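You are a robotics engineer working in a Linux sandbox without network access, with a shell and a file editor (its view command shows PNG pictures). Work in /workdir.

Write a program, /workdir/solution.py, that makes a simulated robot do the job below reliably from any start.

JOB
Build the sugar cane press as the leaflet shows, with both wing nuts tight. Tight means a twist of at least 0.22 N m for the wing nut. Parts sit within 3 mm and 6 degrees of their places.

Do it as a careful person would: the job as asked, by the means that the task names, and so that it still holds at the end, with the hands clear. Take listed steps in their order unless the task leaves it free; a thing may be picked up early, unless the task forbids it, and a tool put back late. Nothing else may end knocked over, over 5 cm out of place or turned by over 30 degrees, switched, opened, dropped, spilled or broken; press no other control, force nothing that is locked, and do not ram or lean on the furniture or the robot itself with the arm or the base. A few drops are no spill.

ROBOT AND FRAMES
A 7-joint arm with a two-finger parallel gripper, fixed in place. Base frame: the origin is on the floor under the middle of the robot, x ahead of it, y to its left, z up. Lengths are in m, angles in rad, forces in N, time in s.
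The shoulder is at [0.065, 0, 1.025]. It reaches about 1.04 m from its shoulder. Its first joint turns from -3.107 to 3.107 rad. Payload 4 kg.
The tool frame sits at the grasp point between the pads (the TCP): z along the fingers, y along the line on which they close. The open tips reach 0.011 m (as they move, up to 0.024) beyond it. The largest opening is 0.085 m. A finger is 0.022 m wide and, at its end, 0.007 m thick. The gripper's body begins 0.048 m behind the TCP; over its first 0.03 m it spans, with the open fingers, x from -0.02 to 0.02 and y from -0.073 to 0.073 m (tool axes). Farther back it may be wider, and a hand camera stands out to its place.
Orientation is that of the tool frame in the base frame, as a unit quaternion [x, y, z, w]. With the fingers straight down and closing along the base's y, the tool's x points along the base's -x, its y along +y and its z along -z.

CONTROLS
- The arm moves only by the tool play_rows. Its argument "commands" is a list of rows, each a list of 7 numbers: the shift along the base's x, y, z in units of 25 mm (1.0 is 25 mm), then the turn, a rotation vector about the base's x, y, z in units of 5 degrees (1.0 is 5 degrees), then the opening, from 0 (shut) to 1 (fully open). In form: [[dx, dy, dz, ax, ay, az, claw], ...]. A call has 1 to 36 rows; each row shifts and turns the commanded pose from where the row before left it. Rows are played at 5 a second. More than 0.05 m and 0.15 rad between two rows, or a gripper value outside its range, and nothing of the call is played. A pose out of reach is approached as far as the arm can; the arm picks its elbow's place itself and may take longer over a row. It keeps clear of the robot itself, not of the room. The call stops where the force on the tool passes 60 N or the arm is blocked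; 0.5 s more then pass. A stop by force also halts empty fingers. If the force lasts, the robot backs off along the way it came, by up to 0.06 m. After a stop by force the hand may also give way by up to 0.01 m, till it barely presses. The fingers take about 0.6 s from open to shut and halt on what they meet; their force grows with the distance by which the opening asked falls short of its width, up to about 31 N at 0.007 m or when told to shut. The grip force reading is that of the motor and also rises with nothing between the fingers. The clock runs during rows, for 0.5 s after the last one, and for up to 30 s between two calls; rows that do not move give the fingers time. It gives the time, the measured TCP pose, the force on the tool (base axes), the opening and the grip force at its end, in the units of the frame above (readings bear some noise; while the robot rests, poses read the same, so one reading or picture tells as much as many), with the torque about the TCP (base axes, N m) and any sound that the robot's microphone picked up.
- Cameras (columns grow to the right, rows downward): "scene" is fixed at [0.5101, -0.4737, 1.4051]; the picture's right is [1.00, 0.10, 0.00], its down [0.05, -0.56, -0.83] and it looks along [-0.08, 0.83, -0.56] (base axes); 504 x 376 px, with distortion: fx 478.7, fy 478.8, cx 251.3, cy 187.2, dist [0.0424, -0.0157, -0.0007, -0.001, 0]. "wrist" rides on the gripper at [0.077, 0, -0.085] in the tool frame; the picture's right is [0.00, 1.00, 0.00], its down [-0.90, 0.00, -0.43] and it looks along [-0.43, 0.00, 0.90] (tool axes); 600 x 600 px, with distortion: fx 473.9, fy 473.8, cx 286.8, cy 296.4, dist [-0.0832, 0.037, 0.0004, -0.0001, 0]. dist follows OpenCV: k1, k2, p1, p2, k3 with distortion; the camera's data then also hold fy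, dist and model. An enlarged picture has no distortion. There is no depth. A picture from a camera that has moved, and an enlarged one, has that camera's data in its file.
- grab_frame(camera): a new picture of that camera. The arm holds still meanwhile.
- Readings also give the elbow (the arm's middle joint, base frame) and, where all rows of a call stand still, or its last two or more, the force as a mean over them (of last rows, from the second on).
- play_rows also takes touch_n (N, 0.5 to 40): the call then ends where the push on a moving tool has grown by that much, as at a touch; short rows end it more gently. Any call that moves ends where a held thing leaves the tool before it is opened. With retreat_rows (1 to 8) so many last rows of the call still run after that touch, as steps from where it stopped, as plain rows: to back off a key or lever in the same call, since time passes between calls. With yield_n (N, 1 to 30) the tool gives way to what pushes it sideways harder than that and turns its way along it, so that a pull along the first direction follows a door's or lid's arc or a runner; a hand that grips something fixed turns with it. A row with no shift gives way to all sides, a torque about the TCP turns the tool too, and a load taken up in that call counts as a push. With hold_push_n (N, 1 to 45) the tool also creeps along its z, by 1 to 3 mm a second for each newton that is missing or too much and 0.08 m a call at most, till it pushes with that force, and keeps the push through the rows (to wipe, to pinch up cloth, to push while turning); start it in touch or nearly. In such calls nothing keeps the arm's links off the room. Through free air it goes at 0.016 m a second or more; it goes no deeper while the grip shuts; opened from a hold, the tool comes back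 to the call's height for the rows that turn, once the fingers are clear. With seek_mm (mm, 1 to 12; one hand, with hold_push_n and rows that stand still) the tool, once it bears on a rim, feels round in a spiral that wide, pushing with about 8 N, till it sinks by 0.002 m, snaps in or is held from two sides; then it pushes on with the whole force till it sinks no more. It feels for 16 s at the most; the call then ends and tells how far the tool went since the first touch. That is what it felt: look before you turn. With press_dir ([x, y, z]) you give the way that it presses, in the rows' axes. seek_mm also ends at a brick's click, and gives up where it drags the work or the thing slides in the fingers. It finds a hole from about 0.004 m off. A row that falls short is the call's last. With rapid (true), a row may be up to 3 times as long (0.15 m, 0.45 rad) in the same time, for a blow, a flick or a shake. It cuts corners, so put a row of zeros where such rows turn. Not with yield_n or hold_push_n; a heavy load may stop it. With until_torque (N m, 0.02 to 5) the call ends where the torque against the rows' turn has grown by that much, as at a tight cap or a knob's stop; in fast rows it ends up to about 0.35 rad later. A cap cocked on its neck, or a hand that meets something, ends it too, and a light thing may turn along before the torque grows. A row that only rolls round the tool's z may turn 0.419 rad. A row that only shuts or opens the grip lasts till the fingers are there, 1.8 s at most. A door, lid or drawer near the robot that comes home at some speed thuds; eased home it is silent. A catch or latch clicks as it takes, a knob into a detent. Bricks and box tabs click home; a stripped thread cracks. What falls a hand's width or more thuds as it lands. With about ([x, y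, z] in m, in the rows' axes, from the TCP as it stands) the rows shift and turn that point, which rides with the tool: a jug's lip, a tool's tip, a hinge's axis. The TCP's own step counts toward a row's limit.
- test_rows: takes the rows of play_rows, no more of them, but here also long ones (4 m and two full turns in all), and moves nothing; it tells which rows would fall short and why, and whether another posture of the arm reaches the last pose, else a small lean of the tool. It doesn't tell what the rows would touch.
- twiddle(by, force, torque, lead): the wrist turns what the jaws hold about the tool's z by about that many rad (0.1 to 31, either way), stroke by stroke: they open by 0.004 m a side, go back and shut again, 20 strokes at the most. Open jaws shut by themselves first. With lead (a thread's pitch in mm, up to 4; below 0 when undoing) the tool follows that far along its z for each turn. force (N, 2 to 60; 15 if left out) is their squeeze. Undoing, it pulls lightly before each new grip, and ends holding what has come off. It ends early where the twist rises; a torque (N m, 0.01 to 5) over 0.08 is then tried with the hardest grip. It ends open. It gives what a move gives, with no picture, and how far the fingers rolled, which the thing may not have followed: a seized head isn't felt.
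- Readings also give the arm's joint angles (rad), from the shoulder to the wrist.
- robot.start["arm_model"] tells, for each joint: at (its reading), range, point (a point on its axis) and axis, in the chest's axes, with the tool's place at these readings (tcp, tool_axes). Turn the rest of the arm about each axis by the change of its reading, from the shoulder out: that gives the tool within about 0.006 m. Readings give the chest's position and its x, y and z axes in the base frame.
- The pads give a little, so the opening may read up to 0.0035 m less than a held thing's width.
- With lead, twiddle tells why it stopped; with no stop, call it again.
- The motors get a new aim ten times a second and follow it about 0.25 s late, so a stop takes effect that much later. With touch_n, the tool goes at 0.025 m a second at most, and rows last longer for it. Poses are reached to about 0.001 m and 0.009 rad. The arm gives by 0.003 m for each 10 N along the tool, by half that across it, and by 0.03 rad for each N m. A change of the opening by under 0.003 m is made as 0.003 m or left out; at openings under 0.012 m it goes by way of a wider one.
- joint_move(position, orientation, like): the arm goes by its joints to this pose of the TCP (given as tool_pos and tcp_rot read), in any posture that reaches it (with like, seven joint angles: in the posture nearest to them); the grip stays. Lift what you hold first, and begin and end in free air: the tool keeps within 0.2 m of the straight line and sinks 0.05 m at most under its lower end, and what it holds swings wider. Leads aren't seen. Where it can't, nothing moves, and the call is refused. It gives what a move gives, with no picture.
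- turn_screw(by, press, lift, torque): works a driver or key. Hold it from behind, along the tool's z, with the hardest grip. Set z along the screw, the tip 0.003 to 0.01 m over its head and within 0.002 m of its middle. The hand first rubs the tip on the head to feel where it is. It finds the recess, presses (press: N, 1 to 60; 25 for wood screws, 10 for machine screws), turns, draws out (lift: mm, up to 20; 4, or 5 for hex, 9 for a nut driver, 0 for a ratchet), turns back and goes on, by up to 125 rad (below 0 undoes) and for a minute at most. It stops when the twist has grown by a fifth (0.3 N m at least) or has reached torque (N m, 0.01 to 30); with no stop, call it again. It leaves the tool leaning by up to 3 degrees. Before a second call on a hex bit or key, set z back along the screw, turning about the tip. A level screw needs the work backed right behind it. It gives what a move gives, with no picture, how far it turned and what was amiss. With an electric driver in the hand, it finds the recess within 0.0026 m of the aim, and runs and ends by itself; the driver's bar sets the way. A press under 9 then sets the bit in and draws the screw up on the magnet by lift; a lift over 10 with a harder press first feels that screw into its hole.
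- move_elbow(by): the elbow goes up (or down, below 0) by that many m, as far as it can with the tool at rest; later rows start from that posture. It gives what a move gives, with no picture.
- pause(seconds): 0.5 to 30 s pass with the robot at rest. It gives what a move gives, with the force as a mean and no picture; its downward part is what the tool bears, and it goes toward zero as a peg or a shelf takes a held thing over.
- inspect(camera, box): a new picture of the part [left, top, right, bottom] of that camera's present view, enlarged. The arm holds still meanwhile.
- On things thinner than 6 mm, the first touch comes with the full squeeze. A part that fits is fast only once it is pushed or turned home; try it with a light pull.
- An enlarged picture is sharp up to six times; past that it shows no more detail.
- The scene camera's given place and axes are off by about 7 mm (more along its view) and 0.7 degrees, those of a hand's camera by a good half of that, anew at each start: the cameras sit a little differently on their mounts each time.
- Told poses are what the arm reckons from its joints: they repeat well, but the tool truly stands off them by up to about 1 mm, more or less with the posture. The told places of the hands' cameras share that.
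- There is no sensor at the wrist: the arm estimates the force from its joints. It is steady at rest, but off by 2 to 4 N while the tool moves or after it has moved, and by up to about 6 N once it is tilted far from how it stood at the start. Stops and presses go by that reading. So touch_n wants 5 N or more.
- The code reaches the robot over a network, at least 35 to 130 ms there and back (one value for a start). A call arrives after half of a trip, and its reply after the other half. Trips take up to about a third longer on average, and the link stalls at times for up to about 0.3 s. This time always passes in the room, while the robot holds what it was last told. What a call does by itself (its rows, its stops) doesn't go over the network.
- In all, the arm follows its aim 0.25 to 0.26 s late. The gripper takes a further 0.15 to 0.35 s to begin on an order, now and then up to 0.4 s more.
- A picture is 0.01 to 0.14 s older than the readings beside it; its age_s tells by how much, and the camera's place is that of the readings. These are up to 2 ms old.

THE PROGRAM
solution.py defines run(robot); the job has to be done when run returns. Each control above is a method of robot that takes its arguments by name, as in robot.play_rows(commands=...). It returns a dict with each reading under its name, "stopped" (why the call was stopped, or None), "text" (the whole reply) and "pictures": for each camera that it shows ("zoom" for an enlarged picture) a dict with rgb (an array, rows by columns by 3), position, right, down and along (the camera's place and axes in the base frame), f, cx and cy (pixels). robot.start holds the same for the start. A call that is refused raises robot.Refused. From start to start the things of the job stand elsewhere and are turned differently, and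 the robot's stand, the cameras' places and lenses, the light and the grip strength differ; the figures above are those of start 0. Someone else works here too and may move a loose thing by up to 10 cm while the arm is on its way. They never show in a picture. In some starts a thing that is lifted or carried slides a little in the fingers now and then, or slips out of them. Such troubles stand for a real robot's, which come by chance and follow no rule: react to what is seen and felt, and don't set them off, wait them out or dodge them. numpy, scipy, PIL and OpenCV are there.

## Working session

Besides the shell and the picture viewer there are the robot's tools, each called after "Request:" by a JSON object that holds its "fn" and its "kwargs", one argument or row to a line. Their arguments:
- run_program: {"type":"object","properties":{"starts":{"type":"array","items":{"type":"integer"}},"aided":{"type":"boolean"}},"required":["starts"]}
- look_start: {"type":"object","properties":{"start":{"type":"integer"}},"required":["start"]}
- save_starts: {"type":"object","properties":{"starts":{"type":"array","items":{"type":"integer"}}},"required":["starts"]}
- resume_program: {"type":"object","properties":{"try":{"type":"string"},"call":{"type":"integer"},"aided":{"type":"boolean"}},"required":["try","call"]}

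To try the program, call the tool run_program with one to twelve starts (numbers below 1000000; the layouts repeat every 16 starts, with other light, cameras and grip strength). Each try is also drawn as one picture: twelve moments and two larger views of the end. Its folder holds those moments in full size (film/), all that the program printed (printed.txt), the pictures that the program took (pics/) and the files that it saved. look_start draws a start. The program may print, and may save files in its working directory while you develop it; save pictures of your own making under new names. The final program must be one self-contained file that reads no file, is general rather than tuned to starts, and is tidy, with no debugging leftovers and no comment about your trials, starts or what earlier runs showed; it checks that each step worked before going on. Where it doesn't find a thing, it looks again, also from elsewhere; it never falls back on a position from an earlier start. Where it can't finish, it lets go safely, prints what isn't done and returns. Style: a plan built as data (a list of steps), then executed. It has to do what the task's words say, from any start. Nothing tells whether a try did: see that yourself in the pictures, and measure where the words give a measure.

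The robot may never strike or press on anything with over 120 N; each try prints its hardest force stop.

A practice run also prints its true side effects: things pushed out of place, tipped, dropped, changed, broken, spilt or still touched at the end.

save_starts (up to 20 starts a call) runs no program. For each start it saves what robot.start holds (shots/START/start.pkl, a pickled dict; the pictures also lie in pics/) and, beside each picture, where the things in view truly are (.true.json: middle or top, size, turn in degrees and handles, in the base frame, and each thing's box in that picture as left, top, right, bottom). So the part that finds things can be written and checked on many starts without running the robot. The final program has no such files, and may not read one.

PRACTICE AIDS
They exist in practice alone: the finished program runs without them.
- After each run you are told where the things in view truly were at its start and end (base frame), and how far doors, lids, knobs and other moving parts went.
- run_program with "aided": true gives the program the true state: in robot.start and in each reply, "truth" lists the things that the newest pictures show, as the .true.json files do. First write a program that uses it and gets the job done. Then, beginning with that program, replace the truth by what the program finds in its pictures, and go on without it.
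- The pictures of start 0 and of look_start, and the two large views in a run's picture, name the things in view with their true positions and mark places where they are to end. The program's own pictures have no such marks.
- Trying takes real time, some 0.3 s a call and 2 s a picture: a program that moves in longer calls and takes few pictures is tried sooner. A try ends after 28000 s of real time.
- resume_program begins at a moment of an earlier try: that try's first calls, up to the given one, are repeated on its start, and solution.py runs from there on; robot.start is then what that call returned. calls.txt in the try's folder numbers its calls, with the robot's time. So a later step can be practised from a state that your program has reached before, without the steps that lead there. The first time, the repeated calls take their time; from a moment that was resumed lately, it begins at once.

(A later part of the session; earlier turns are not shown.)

View /workdir/pics/m.png

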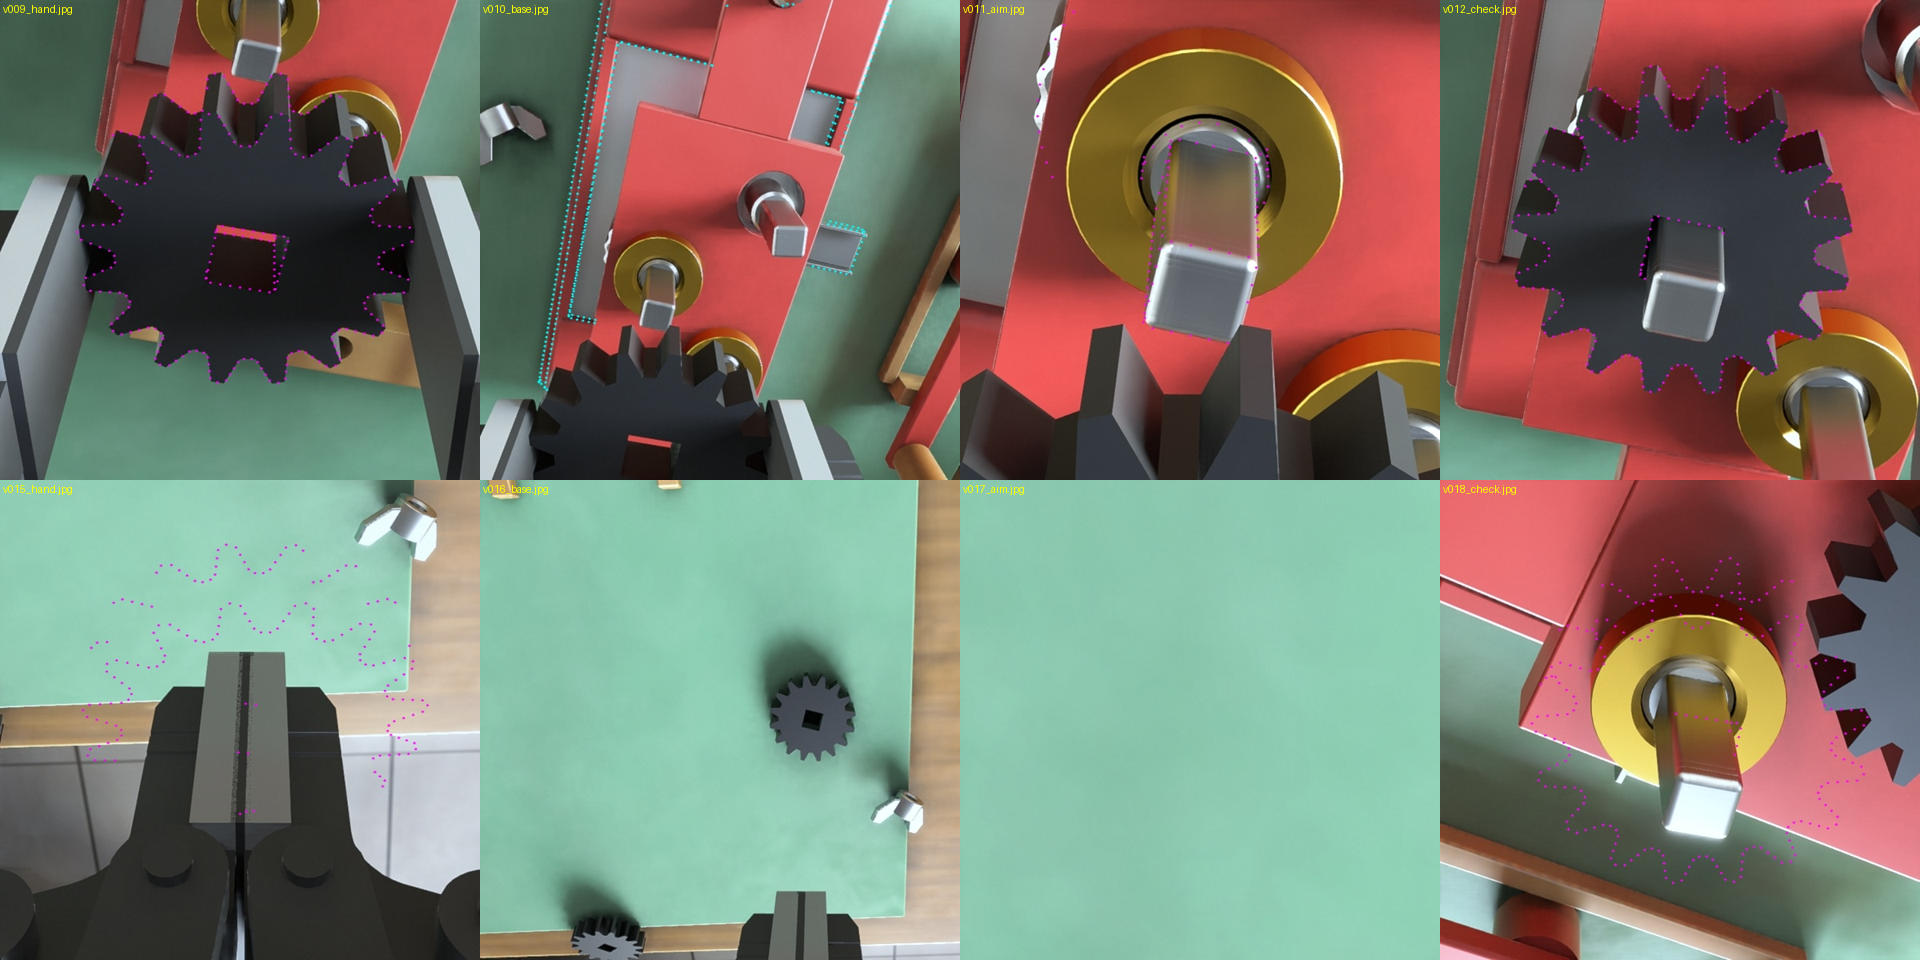

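```bash
cd /workdir && ls -la . src dev && cat src/00_head.py src/10_geometry.py src/20_shapes.py
```

```text
.:
total 72
drwxr-xr-x  8 agent agent  4096 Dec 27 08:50 .
drwxr-xr-x 22 root  root   4096 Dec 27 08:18 ..
drwxr-xr-x  2 agent agent  4096 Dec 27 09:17 dev
drwxr-xr-x  2 agent agent  4096 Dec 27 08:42 pics
drwxr-xr-x 17 agent agent  4096 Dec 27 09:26 runs
drwxr-xr-x 28 agent agent  4096 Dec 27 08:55 shots
-rw-r--r--  1 agent agent 39759 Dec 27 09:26 solution.py
drwxr-xr-x  2 agent agent  4096 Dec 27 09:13 src
drwxr-xr-x  3 agent agent  4096 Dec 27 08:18 start0

dev:
total 76
drwxr-xr-x 2 agent agent 4096 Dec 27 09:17 .
drwxr-xr-x 8 agent agent 4096 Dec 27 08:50 ..
-rw-r--r-- 1 agent agent 1011 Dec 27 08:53 board0.py
-rw-r--r-- 1 agent agent  497 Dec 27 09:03 build.py
-rw-r--r-- 1 agent agent  278 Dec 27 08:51 cam0.pkl
-rw-r--r-- 1 agent agent 3078 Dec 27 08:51 dims.py
-rw-r--r-- 1 agent agent 1146 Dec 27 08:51 dims2.py
-rw-r--r-- 1 agent agent  133 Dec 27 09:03 env.py
-rw-r--r-- 1 agent agent 1136 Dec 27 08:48 hand.py
-rw-r--r-- 1 agent agent 2384 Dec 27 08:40 lib0.py
-rw-r--r-- 1 agent agent 3800 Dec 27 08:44 lib1.py
-rw-r--r-- 1 agent agent  624 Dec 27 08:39 mont.py
-rw-r--r-- 1 agent agent 2675 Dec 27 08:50 shapes0.py
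-rw-r--r-- 1 agent agent 2221 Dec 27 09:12 tools.py
-rw-r--r-- 1 agent agent  827 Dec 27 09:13 x1.py
-rw-r--r-- 1 agent agent 1517 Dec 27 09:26 x2.py
-rw-r--r-- 1 agent agent 8242 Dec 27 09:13 xlib.py

src:
total 52
drwxr-xr-x 2 agent agent 4096 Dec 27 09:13 .
drwxr-xr-x 8 agent agent 4096 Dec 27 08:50 ..
-rw-r--r-- 1 agent agent  223 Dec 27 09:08 00_head.py
-rw-r--r-- 1 agent agent 8205 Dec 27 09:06 10_geometry.py
-rw-r--r-- 1 agent agent 4059 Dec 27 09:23 20_shapes.py
-rw-r--r-- 1 agent agent 7326 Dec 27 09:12 30_vision.py
-rw-r--r-- 1 agent agent 4615 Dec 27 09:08 40_arm.py
-rw-r--r-- 1 agent agent 5570 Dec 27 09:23 50_bench.py
"""Builds the sugar cane press as its leaflet shows."""
from functools import cached_property, lru_cache

import cv2
import numpy as np
from scipy.optimize import least_squares
from scipy.spatial.transform import Rotation

# ---------------------------------------------------------------- geometry
MM = 0.001
DEG = np.pi / 180
EYE = np.eye(3)
UP = EYE[2]
DOWN = np.diag([-1.0, 1.0, -1.0])
inv = np.linalg.inv
norm = np.linalg.norm


def rot(vector):
    return cv2.Rodrigues(np.array(vector, float))[0]


def rx(angle):
    return rot([angle, 0, 0])


def ry(angle):
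    return rot([0, angle, 0])


def rz(angle):
    return rot([0, 0, angle])


def rotvec(R):
    return Rotation.from_matrix(R[:3, :3]).as_rotvec()


def pose(t=(0, 0, 0), R=EYE):
    T = np.eye(4)
    T[:3, :3], T[:3, 3] = R, t
    return T


def apply(T, points):
    return np.asarray(points, float) @ T[:3, :3].T + T[:3, 3]


def shifted(T, by):
    return pose(T[:3, 3] + by, T[:3, :3])


def turned(T, R, about):
    return pose(R @ (T[:3, 3] - about) + about, R @ T[:3, :3])


def unit(v):
    return v / np.maximum(norm(v, axis=-1, keepdims=True), 1e-12)


def wrap(angle, period=2 * np.pi):
    return (angle + period / 2) % period - period / 2


def yaw_of(T):
    return np.arctan2(T[1, 0] - T[0, 1], T[0, 0] + T[1, 1])


def tilt_of(T):
    return np.arccos(np.clip(T[2, 2], -1, 1))


def swing(a, b):
    """The shortest rotation that takes direction a to direction b."""
    axis = np.cross(a, b)
    return rot(unit(axis) * np.arctan2(norm(axis), a @ b))


def circle(r, x=0.0, y=0.0, n=40):
    a = np.arange(n) * 2 * np.pi / n
    return np.c_[x + r * np.cos(a), y + r * np.sin(a)]


def rect(w, h, x=0.0, y=0.0):
    return np.array([[-w, -h], [w, -h], [w, h], [-w, h]]) / 2 + [x, y]


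def along_loop(loop, step):
    """Points about a step apart on a closed line, and the line's direction at each."""
    ends = np.roll(loop, -1, 0)
    counts = np.maximum(1, np.round(norm(ends - loop, axis=1) / step + 0.0137)).astype(int)
    side = np.repeat(np.arange(len(loop)), counts)
    share = np.concatenate([(np.arange(n) + 0.5) / n for n in counts])[:, None]
    return loop[side] + share * (ends - loop)[side], unit(ends - loop)[side]


class Solid:
    """A body made from a flat figure. Given in mm, kept in m."""

    def __init__(self, loops, low, high, frame):
        self.loops = [np.array(loop, float) * MM for loop in loops]
        self.low, self.high = np.array(low) * MM, np.array(high) * MM
        self.frame = pose(frame[:3, 3] * MM, frame[:3, :3])
        self.into = inv(self.frame)

    @cached_property
    def field(self):
        corner = self.loops[0].min(0)
        cell = max(np.ptp(self.loops[0], axis=0).max() / 400, 0.08 * MM)
        corner = corner - 30 * cell
        size = ((self.loops[0].max(0) - corner) / cell).astype(int) + 30
        mask = np.zeros(size[::-1], np.uint8)
        cv2.fillPoly(mask, [np.round((p - corner) / cell * 16).astype(np.int32) for p in self.loops], 1, shift=4)
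        signed = cv2.distanceTransform(1 - mask, cv2.DIST_L2, 5) - cv2.distanceTransform(mask, cv2.DIST_L2, 5)
        return corner, cell, size, (signed + mask * 1.5) * cell

    def flat_distance(self, u, v):
        corner, cell, size, signed = self.field
        u, v = (u - corner[0]) / cell + 0.5, (v - corner[1]) / cell + 0.5
        i, j = np.clip(u, 0, size[0] - 1), np.clip(v, 0, size[1] - 1)
        inner = signed[j.astype(int), i.astype(int)]
        return np.maximum(inner, 0.7 * inner) + cell * np.hypot(u - i, v - j)

    def hides(self, points, eye):
        """Which of the points are out of sight of the eye because of this body."""
        p = apply(self.into, points)
        ray = unit(apply(self.into, eye) - p)
        ray[np.abs(ray) < 1e-9] = 1e-9
        a, b = (self.low - p) / ray, (self.high - p) / ray
        enter, leave = np.maximum(np.minimum(a, b).max(1), 0.4 * MM), np.maximum(a, b).min(1)
        hidden = leave > enter
        if hidden.any():
            t = enter[hidden, None] + (leave - enter)[hidden, None] * np.linspace(0.1, 0.99, 14) ** 1.7
            hidden[hidden] = self.distance(p[hidden, None] + t[..., None] * ray[hidden, None]).min(1) < -0.1 * MM
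        return hidden


class Slab(Solid):
    """An outline with holes, drawn out along z."""

    def __init__(self, outline, z0, z1, holes=(), frame=pose()):
        outline = np.array(outline, float)
        super().__init__([outline, *holes], [*outline.min(0), z0], [*outline.max(0), z1], frame)

    def distance(self, p):
        side = self.flat_distance(p[..., 0], p[..., 1])
        end = np.maximum(self.low[2] - p[..., 2], p[..., 2] - self.high[2])
        return np.where((side > 0) & (end > 0), np.hypot(side, end), np.maximum(side, end))

    def edges(self, step):
        z0, z1 = self.low[2], self.high[2]
        n = max(1, round((z1 - z0) / step + 0.0137))
        for loop in self.loops:
            p, t = along_loop(loop, step)
            for z in (z0, z1):
                yield np.c_[p, np.full(len(p), z)], np.c_[t, np.zeros(len(p))]
            if len(loop) < 16:
                z = z0 + (np.arange(n) + 0.5) / n * (z1 - z0)
                yield np.c_[np.repeat(loop, n, 0), np.tile(z, len(loop))], np.tile(UP, (n * len(loop), 1))

    def limbs(self, eye, step):
        return []


class Lathe(Solid):
    """A profile of (radius, z) points, spun about z."""

    def __init__(self, profile, frame=pose()):
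        self.profile = np.array(profile, float)
        r, z = self.profile.T
        figure = np.c_[np.where(r == 0, -3, r), z]
        super().__init__([figure], [-r.max(), -r.max(), z.min()], [r.max(), r.max(), z.max()], frame)
        self.profile *= MM

    def distance(self, p):
        return self.flat_distance(np.hypot(p[..., 0], p[..., 1]), p[..., 2])

    def edges(self, step):
        for r, z in self.profile[self.profile[:, 0] > 0]:
            c = circle(1, n=max(16, round(2 * np.pi * r / step)))
            yield np.c_[c * r, np.full(len(c), z)], np.c_[-c[:, 1], c[:, 0], np.zeros(len(c))]

    def limbs(self, eye, step):
        """The outlines of the round sides, which shift with the eye."""
        for (r0, z0), (r1, z1) in zip(self.profile, self.profile[1:]):
            if r0 == r1 and z1 > z0 and norm(eye[:2]) > 1.5 * r0:
                n = max(2, round((z1 - z0) / step + 0.0137))
                z = z0 + (np.arange(n) + 0.5) / n * (z1 - z0)
                for side in (1, -1):
                    a = np.arctan2(eye[1], eye[0]) + side * np.arccos(r0 / norm(eye[:2]))
                    yield np.c_[np.full(n, r0 * np.cos(a)), np.full(n, r0 * np.sin(a)), z], np.tile(UP, (n, 1))


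def box(x0, x1, y0, y1, z0, z1):
    return Slab(rect(x1 - x0, y1 - y0, (x0 + x1) / 2, (y0 + y1) / 2), z0, z1)


class Shape:
    """Solids that make up one rigid part."""

    def __init__(self, solids, step, folds=1):
        self.solids, self.step, self.folds = solids, step * MM, folds
        self.points, self.tangents = self.gather(lambda s: s.edges(self.step))
        self.low, self.high = self.points.min(0), self.points.max(0)
        self.middle = (self.low + self.high) / 2
        self.radius = norm(self.points - self.middle, axis=1).max()

    def gather(self, lines_of):
        lines = [(apply(s.frame, p), t @ s.frame[:3, :3].T) for s in self.solids for p, t in lines_of(s)]
        return [np.concatenate([np.zeros((0, 3))] + [line[k] for line in lines]) for k in (0, 1)]

    def lines(self, eye):
        p, t = self.gather(lambda s: s.limbs(apply(s.into, eye), self.step))
        return np.r_[self.points, p], np.r_[self.tangents, t]

    def distance(self, points):
        return np.min([s.distance(apply(s.into, points)) for s in self.solids], 0)

    def hides(self, points, eye):
        hidden = np.zeros(len(points), bool)
        for s in self.solids:
            hidden[~hidden] = s.hides(points[~hidden], eye)
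        return hidden


class Thing:
    """A shape at a place."""

    def __init__(self, kind, T, shape=None):
        self.kind, self.T, self.shape, self.score = kind, T, shape or SHAPES[kind], 0.0

    @property
    def middle(self):
        return apply(self.T, self.shape.middle)

    def distance(self, points):
        return self.shape.distance(apply(inv(self.T), points))

    def hides(self, points, eye):
        into = inv(self.T)
        return self.shape.hides(apply(into, points), apply(into, eye))


# ---------------------------------------------------------------- the kit and the hand (mm)
KING, LEFT, RIGHT = (0, 15.55), (-31.11, -15.55), (31.11, -15.55)
AXLES, STUDS = (KING, LEFT, RIGHT), ((-92, 0), (92, 0))


def gear_outline():
    angles = (np.arange(16)[:, None] * 22.5 + [-7.7, -2.45, 2.45, 7.7]).ravel() * DEG
    return np.tile([19, 24.35, 24.35, 19], 16)[:, None] * np.c_[np.cos(angles), np.sin(angles)]


def plate_outline():
    half = [(106, 15), (52, 15), (52, 34), (-52, 34), (-52, 15), (-106, 15)]
    return half + [(-x, -y) for x, y in half]


def peg(x, y, *profile):
    return Lathe([(0, profile[0][1]), *profile, (0, profile[-1][1])], pose([x, y, 0]))


WING = [(7.1, 2.3), (12, 4), (19, 14), (17.9, 21.6), (12, 21.6), (6.6, 11.9)]
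BORES = [circle(10.8, *at) for at in AXLES]
SHAPES = {
    "base": Shape([box(-125, 125, -62, 62, 0, 7.9), Slab(rect(223.4, 111.8), 7.9, 32.4, [rect(131.8, 100)]),
                   Slab(rect(131.8, 100), 7.9, 28.6, BORES), box(-11, 11, -82, -56, 24, 31)]
                  + [peg(*at, (9.5, 32.4), (9.5, 99.2), (3.9, 99.5), (3.9, 124.5), (3, 125.7)) for at in STUDS], 3),
    "bush": Shape([Lathe([(7.3, 0), (9.2, 0), (10.4, 1.2), (10.4, 11.6), (15, 11.6), (15, 19.6), (8.85, 19.6),
                          (7.3, 18.1)])], 1.5, 0),
    "roller": Shape([peg(0, 0, (5.5, 0), (7, 1.5), (7, 18.2), (20.5, 18.2), (20.5, 77.9), (7, 77.9), (7, 98.8)),
                     Slab(rect(9.4, 9.4), 99.8, 127.7)], 2, 4),
    "plate": Shape([Slab(plate_outline(), 0, 12, BORES + [circle(4.63, *at, 20) for at in STUDS])], 3),
    "nut": Shape([Lathe([(4.3, 0), (8.45, 0), (8.45, 11.9), (4.3, 11.9)])]
                 + [Slab(WING, -1.65, 1.65, frame=pose(R=rz(a) @ rx(np.pi / 2))) for a in (0, np.pi)], 1.2, 2),
    "gear": Shape([Slab(gear_outline(), 0, 12, [rect(10.23, 10.23)])], 1.5, 4),
    "bar": Shape([box(-124, 124, -8, 8, 20, 30), peg(0, 0, (13, 0), (13, 20))]
                 + [peg(x, 0, (10.9, 30), (10.9, 65), (6, 70)) for x in (-113, 113)], 3, 2),
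    "board": Shape([box(-430, 430, -170, 170, -12, 0)], 8, 2),
    "holders": Shape([Slab(rect(32.4, 192, -200, -20), 0, 20, [circle(7.4, -200, y, 20) for y in (-100, -20, 60)]),
                      box(-86, -74, -131, -99, 0, 20), box(74, 86, -131, -99, 0, 20), box(-74, 74, -99, -91, 0, 8),
                      box(190, 350, 101, 129, 0, 8)], 4),
}


def fingertip(gap):
    """How far the tips reach beyond the TCP at this opening."""
    return np.interp(gap, [0.013, 0.030, 0.047, 0.068, 0.085], [0.0243, 0.0237, 0.022, 0.0173, 0.011])


def hand_boxes(gap):
    """The hand in the tool frame, as boxes; the first four are the fingers."""
    g, tip = gap / 2 / MM, fingertip(gap) / MM
    right = [(-11, 11, g, g + 7.5, tip - 38, tip), (-8, 8, g + 7.5, g + 14, tip - 40, tip - 7),
             (-14, 14, g, g + 31, tip - 60, tip - 39)]
    pairs = [b for x0, x1, y0, y1, z0, z1 in right for b in ((x0, x1, y0, y1, z0, z1), (x0, x1, -y1, -y0, z0, z1))]
    return pairs + [(-20, 20, -73, 73, -106, -48), (-56, -32, -16, 16, -124, -87), (66, 100, -20, 20, -140, -87),
                    (30, 79, -45, 45, -172, -140), (-42, 42, -42, 42, -350, -106)]


@lru_cache(None)
def hand_shape(gap_mm):
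    """What the fingers hide from the hand camera."""
    return Shape([box(*(np.array(b) + [-1, 1, -0.3, 0.3, -1, 1])) for b in hand_boxes(gap_mm * MM)[:6]], 50)


@lru_cache(None)
def hand_points(gap_mm):
    """Points on the hand's skin, and the room that each one needs."""
    points, room = [], []
    for n, limits in enumerate(hand_boxes(gap_mm * MM)):
        step = 4.5 if n < 4 else 9 if n < 6 else 16
        axes = [np.linspace(a, b, int((b - a) / step) + 2) for a, b in np.reshape(limits, (3, 2))]
        grid = np.stack(np.meshgrid(*axes, indexing="ij"), -1)
        skin = np.ones(grid.shape[:3], bool)
        skin[1:-1, 1:-1, 1:-1] = False
        points.append(grid[skin] * MM)
        room.append(np.full(skin.sum(), 0 if n < 4 else 3 * MM if n < 6 else 7 * MM))
    return np.concatenate(points), np.concatenate(room)
```

```bash
cd /workdir && cat src/30_vision.py src/40_arm.py
```

```text
# ---------------------------------------------------------------- fitting shapes to pictures
class Camera:
    """How the hand camera truly sits, relative to its told place."""

    def __init__(self):
        self.error = pose()


class View:
    """One picture without distortion, and the hand as it stood in it."""

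    def __init__(self, picture, camera, hand=None):
        self.rgb, self.camera, self.hand = picture["rgb"], camera, hand
        self.f, self.centre = picture["f"], np.array([picture["cx"], picture["cy"]])
        axes = Rotation.from_matrix(np.c_[picture["right"], picture["down"], picture["along"]])
        self.told = pose(picture["position"], axes.as_matrix())
        self.levels = {}

    @property
    def T(self):
        return self.told @ self.camera.error

    def project(self, points):
        p = apply(inv(self.T), points)
        return self.f * p[..., :2] / np.maximum(p[..., 2:], 1e-3) + self.centre

    def on_plane(self, pixels, z):
        T = self.T
        flat = (np.asarray(pixels, float) - self.centre) / self.f
        ray = flat @ T[:3, :2].T + T[:3, 2]
        return T[:3, 3] + ray * (z - T[2, 3]) / np.minimum(ray[..., 2:], -1e-3)

    def shows(self, pixels, margin=3):
        return ((pixels > margin) & (pixels < np.array(self.rgb.shape[1::-1]) - 1 - margin)).all(-1)

    def pixel_size(self, point):
        return max(apply(inv(self.T), point)[2], 0.02) / self.f

    def slopes(self, shrink):
        """The picture's colour slopes along x and y at about that coarseness, and the coarseness used."""
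        shrink = 2 ** (max(0, round(2 * np.log2(shrink))) / 2)
        if shrink not in self.levels:
            image = np.log(self.rgb.astype(np.float32) + 25)
            image = cv2.GaussianBlur(image, (0, 0), max(1.0, 0.8 * shrink))
            image = cv2.warpAffine(image, np.eye(2, 3) / shrink, [int(n / shrink) for n in image.shape[1::-1]])
            self.levels[shrink] = [cv2.Sobel(image, -1, *d, scale=1 / 8) for d in ((1, 0), (0, 1))]
        return *self.levels[shrink], shrink

    def edges_of(self, thing, others=()):
        """Points and directions, in the thing's frame, of those of its edges that this picture shows."""
        eye = self.T[:3, 3]
        own_eye = apply(inv(thing.T), eye)
        p, t = thing.shape.lines(own_eye)
        keep = self.shows(self.project(apply(thing.T, p))) & (np.abs((t * unit(p - own_eye)).sum(1)) < 0.94)
        for other in [thing, self.hand, *others]:
            if other is not None and keep.any():
                keep[keep] = ~other.hides(apply(thing.T, p[keep]), eye)
        return p[keep], t[keep]

    def normals(self, points, tangents):
        pixels = self.project(points)
        along = unit(self.project(points + 0.1 * MM * tangents) - pixels)
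        return pixels, np.c_[-along[:, 1], along[:, 0]]


def edge_strength(gx, gy, nx, ny):
    """From 0 to 1: how clear an edge across the direction (nx, ny) is."""
    across, along = norm(gx * nx + gy * ny, axis=-1), norm(gy * nx - gx * ny, axis=-1)
    clear = np.maximum(across - 1.3 * along - 0.004, 0)
    return clear / (clear + 0.025), across


class Trace:
    """The edges that a picture has near the edges of a thing."""
    STEPS = np.arange(-9, 9.1, 0.5)

    def __init__(self, view, thing, reach, others):
        self.view, self.thing = view, thing
        self.points, tangents = view.edges_of(thing, others)
        gx, gy, self.shrink = view.slopes(reach / 7 / view.pixel_size(thing.middle))
        self.pixels, self.normal = view.normals(apply(thing.T, self.points), tangents @ thing.T[:3, :3].T)
        if len(self.points):
            line = (self.pixels[:, None] / self.shrink + self.STEPS[:, None] * self.normal[:, None]).astype(np.float32)
            gx, gy = (cv2.remap(g, line, None, cv2.INTER_LINEAR) for g in (gx, gy))
            strength, s = edge_strength(gx, gy, self.normal[:, :1, None], self.normal[:, 1:, None])
            before, here, after = s[:, :-2], s[:, 1:-1], s[:, 2:]
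            self.strength = strength[:, 1:-1] * ((here >= before) & (here > after))
            self.offset = self.STEPS[1:-1] + 0.25 * (after - before) / np.maximum(2 * here - before - after, 1e-9)

    def match(self, spread):
        """For each point: the distance to its best edge, that edge's weight, and the distance's slope."""
        T = self.view.T
        p = apply(inv(T) @ self.thing.T, self.points)
        flat = p[:, :2] / p[:, 2:]
        moved = ((self.view.f * flat + self.view.centre - self.pixels) * self.normal).sum(1) / self.shrink
        gaps = self.offset - moved[:, None]
        weights = self.strength * np.exp(-0.5 * np.minimum((gaps / spread) ** 2, 50))
        rows, best = np.arange(len(p)), weights.argmax(1)
        slope = np.c_[self.normal, -(self.normal * flat).sum(1)] * self.view.f / self.shrink / p[:, 2:]
        return gaps[rows, best], weights[rows, best], slope @ T[:3, :3].T


FREE = (0.02, 0.02, 0.02, 0.5, 0.5, 0.5)
LEVEL = (0.02, 0.02, 0.02, 1e-5, 1e-5, 0.5)
RESTING = (0.02, 0.02, 1e-6, 1e-5, 1e-5, 0.5)


def fit(thing, views, reaches, others=(), sure=FREE):
    """Moves the thing till its edges lie on those of the pictures, and scores the match from 0 to 1.

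    reaches: how far off it may be in each round, in mm; sure: how far its shift and turn may stray.
    """
    start = Thing(thing.kind, thing.T, thing.shape)
    stiffness = np.array(sure, float) ** -2
    for reach in reaches:
        traces = [t for t in (Trace(v, thing, reach * MM, others) for v in views) if len(t.points)]
        for spread in (5, 3.5, 2.5, 1.8, 1.3, 1.0):
            H, g = np.diag(stiffness), stiffness * np.r_[start.middle - thing.middle, rotvec(start.T @ inv(thing.T))]
            for trace in traces:
                gap, weight, push = trace.match(spread)
                J = np.c_[push, np.cross(apply(thing.T, trace.points) - thing.middle, push)]
                H += (J.T * weight) @ J / spread ** 2
                g += J.T @ (weight * gap) / spread ** 2
            H += 1e-3 * np.trace(H[:3, :3] - np.diag(stiffness[:3])) * np.diag(np.repeat([1, thing.shape.radius ** 2], 3))
            if thing.shape.folds == 0:
                H[3:, 3:] += 1e12 * np.outer(thing.T[:3, 2], thing.T[:3, 2])
            step = np.linalg.solve(H, g)
            thing.T = shifted(turned(thing.T, rot(step[3:]), thing.middle), step[:3])
    thing.score = np.concatenate([np.zeros(10)] + [t.match(1.2)[1] for t in traces]).mean()
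    return thing


def calibrate(camera, thing, views):
    """Finds the camera's true seat from pictures of one level thing, and puts the thing where they agree."""
    marks = apply(pose(thing.shape.middle), thing.shape.radius / 2 * np.r_[EYE[:2], -EYE[:2]])
    seen = [(v.told, inv(v.T) @ fit(Thing(thing.kind, thing.T), [v], (14, 7, 3, 1.5)).T) for v in views]
    level = pose(thing.T[:3, 3], rz(yaw_of(thing.T)))

    def poses(x):
        return pose(x[:3], rot(x[3:6])), level @ pose(x[6:9], rz(x[9]))

    def misfit(x):
        error, T = poses(x)
        gaps = [(apply(told @ error @ own, marks) - apply(T, marks)).ravel() / (1 * MM) for told, own in seen]
        return np.concatenate(gaps + [x[:3] / (5 * MM), x[3:6] / (0.3 * DEG)])

    camera.error, thing.T = poses(least_squares(misfit, np.zeros(10), loss="soft_l1", x_scale=0.01).x)


# ---------------------------------------------------------------- the arm
UPPER_ARM, FOREARM, WRIST = 0.4208, 0.3143, 0.3095
NEAREST, FARTHEST = 0.26, 0.722
OPEN = 0.085


class Trouble(Exception):
    """A step did not work out."""


class Arm:
    """Moves the tool, takes pictures and keeps the latest readings."""

    def __init__(self, robot):
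        self.robot, self.state, self.asked_gap = robot, robot.start, OPEN
        points = np.array(robot.start["arm_model"]["point"]) + robot.start["chest position"]
        self.shoulder = np.r_[points[0, :2], points[1, 2]]
        self.lens = robot.start["pictures"]["wrist"]
        self.camera = Camera()
        self.mount = inv(self.T) @ View(self.lens, self.camera).told

    @property
    def T(self):
        return pose(self.state["tool_pos"], Rotation.from_quat(self.state["tcp_rot"]).as_matrix())

    @property
    def gap(self):
        return self.state["finger_gap"]

    @property
    def q(self):
        return np.array(self.state["joint angles"])

    def wrist(self, T):
        return T[:3, 3] - WRIST * T[:3, 2] - self.shoulder

    def joints(self, T):
        """The joint angles for this pose with the elbow up."""
        w = self.wrist(T)
        q1 = np.arctan2(w[1], w[0])
        q4 = np.arccos(np.clip((w @ w - UPPER_ARM ** 2 - FOREARM ** 2) / (2 * UPPER_ARM * FOREARM), -1, 1))
        q2 = np.arctan2(norm(w[:2]), w[2]) - np.arctan2(FOREARM * np.sin(q4), UPPER_ARM + FOREARM * np.cos(q4))
        M = (rz(q1) @ ry(q2 + q4)).T @ T[:3, :3]
        q5, q6, q7 = -np.arctan2(M[1, 2], M[0, 2]), tilt_of(M), wrap(np.pi - np.arctan2(M[2, 1], -M[2, 0]))
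        return np.array([q1, q2, 0, q4, q5, q6, q7])

    def reaches(self, T):
        q = self.joints(T)
        return NEAREST <= norm(self.wrist(T)) <= FARTHEST and 0.24 < q[5] < 1.95 and abs(q[4]) < 1.9 and abs(q[6]) < 2.9

    def within_reach(self, T):
        """The pose, drawn toward the robot or away from it as far as need be."""
        w = self.wrist(T)
        low, high = np.sqrt(np.maximum(np.array([NEAREST + MM, FARTHEST - MM]) ** 2 - w[2] ** 2, 0.04))
        return shifted(T, np.r_[unit(w[:2]) * np.clip(norm(w[:2]), low, high) - w[:2], 0])

    def call(self, control, **arguments):
        self.state = getattr(self.robot, control)(**arguments)
        return self.state["stopped"]

    def rows(self, poses, step, turn):
        rows, last = [], self.T
        for T in poses:
            shift, spin = T[:3, 3] - last[:3, 3], rotvec(T @ inv(last))
            n = int(np.ceil(max(norm(shift) / step, norm(spin) / turn, 1e-6)))
            rows += [[*(shift / n / 0.025), *(spin / n / (5 * DEG)), self.asked_gap / OPEN]] * n
            last = T
        return np.array(rows).tolist()

    def follow(self, *poses, step=0.04, turn=0.14, **options):
        """Goes through the poses in straight lines; tells why it was stopped, if it was."""
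        rows = self.rows(poses, step, turn)
        for i in range(0, len(rows), 36):
            if self.call("play_rows", commands=rows[i:i + 36], **options):
                break
        return self.state["stopped"]

    def jump(self, T):
        """Goes by the joints, which also brings the elbow back up; tells whether it could."""
        try:
            return not self.call("joint_move", position=T[:3, 3].tolist(), like=self.joints(T).tolist(),
                                 orientation=Rotation.from_matrix(T[:3, :3]).as_quat().tolist())
        except self.robot.Refused:
            return False

    def grip(self, gap):
        self.asked_gap = float(np.clip(gap, 0, OPEN))
        self.call("play_rows", commands=[[0, 0, 0, 0, 0, 0, self.asked_gap / OPEN]])

    def look(self, point=None, radius=0.0):
        """A picture from the hand camera: the whole view, or enlarged round a point."""
        lens, size = self.lens, np.array(self.lens["rgb"].shape[1::-1])
        half, middle = size.min() / 2, size / 2
        if point is not None:
            p = apply(inv(self.T @ self.mount @ self.camera.error), point)
            flat = p[:2] / max(p[2], 0.02)
            r2 = min(flat @ flat, 1.0)
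            half = np.clip(lens["f"] * radius / max(p[2], 0.02), size.min() / 12, half)
            middle = lens["f"] * flat * (1 + lens["dist"][0] * r2 + lens["dist"][1] * r2 * r2) + [lens["cx"], lens["cy"]]
            middle = np.clip(middle, half, size - half)
        reply = self.robot.inspect(camera="wrist", box=[*(middle - half).tolist(), *(middle + half).tolist()])
        return View(reply["pictures"]["zoom"], self.camera, Thing("hand", self.T, hand_shape(round(self.gap / MM))))
```

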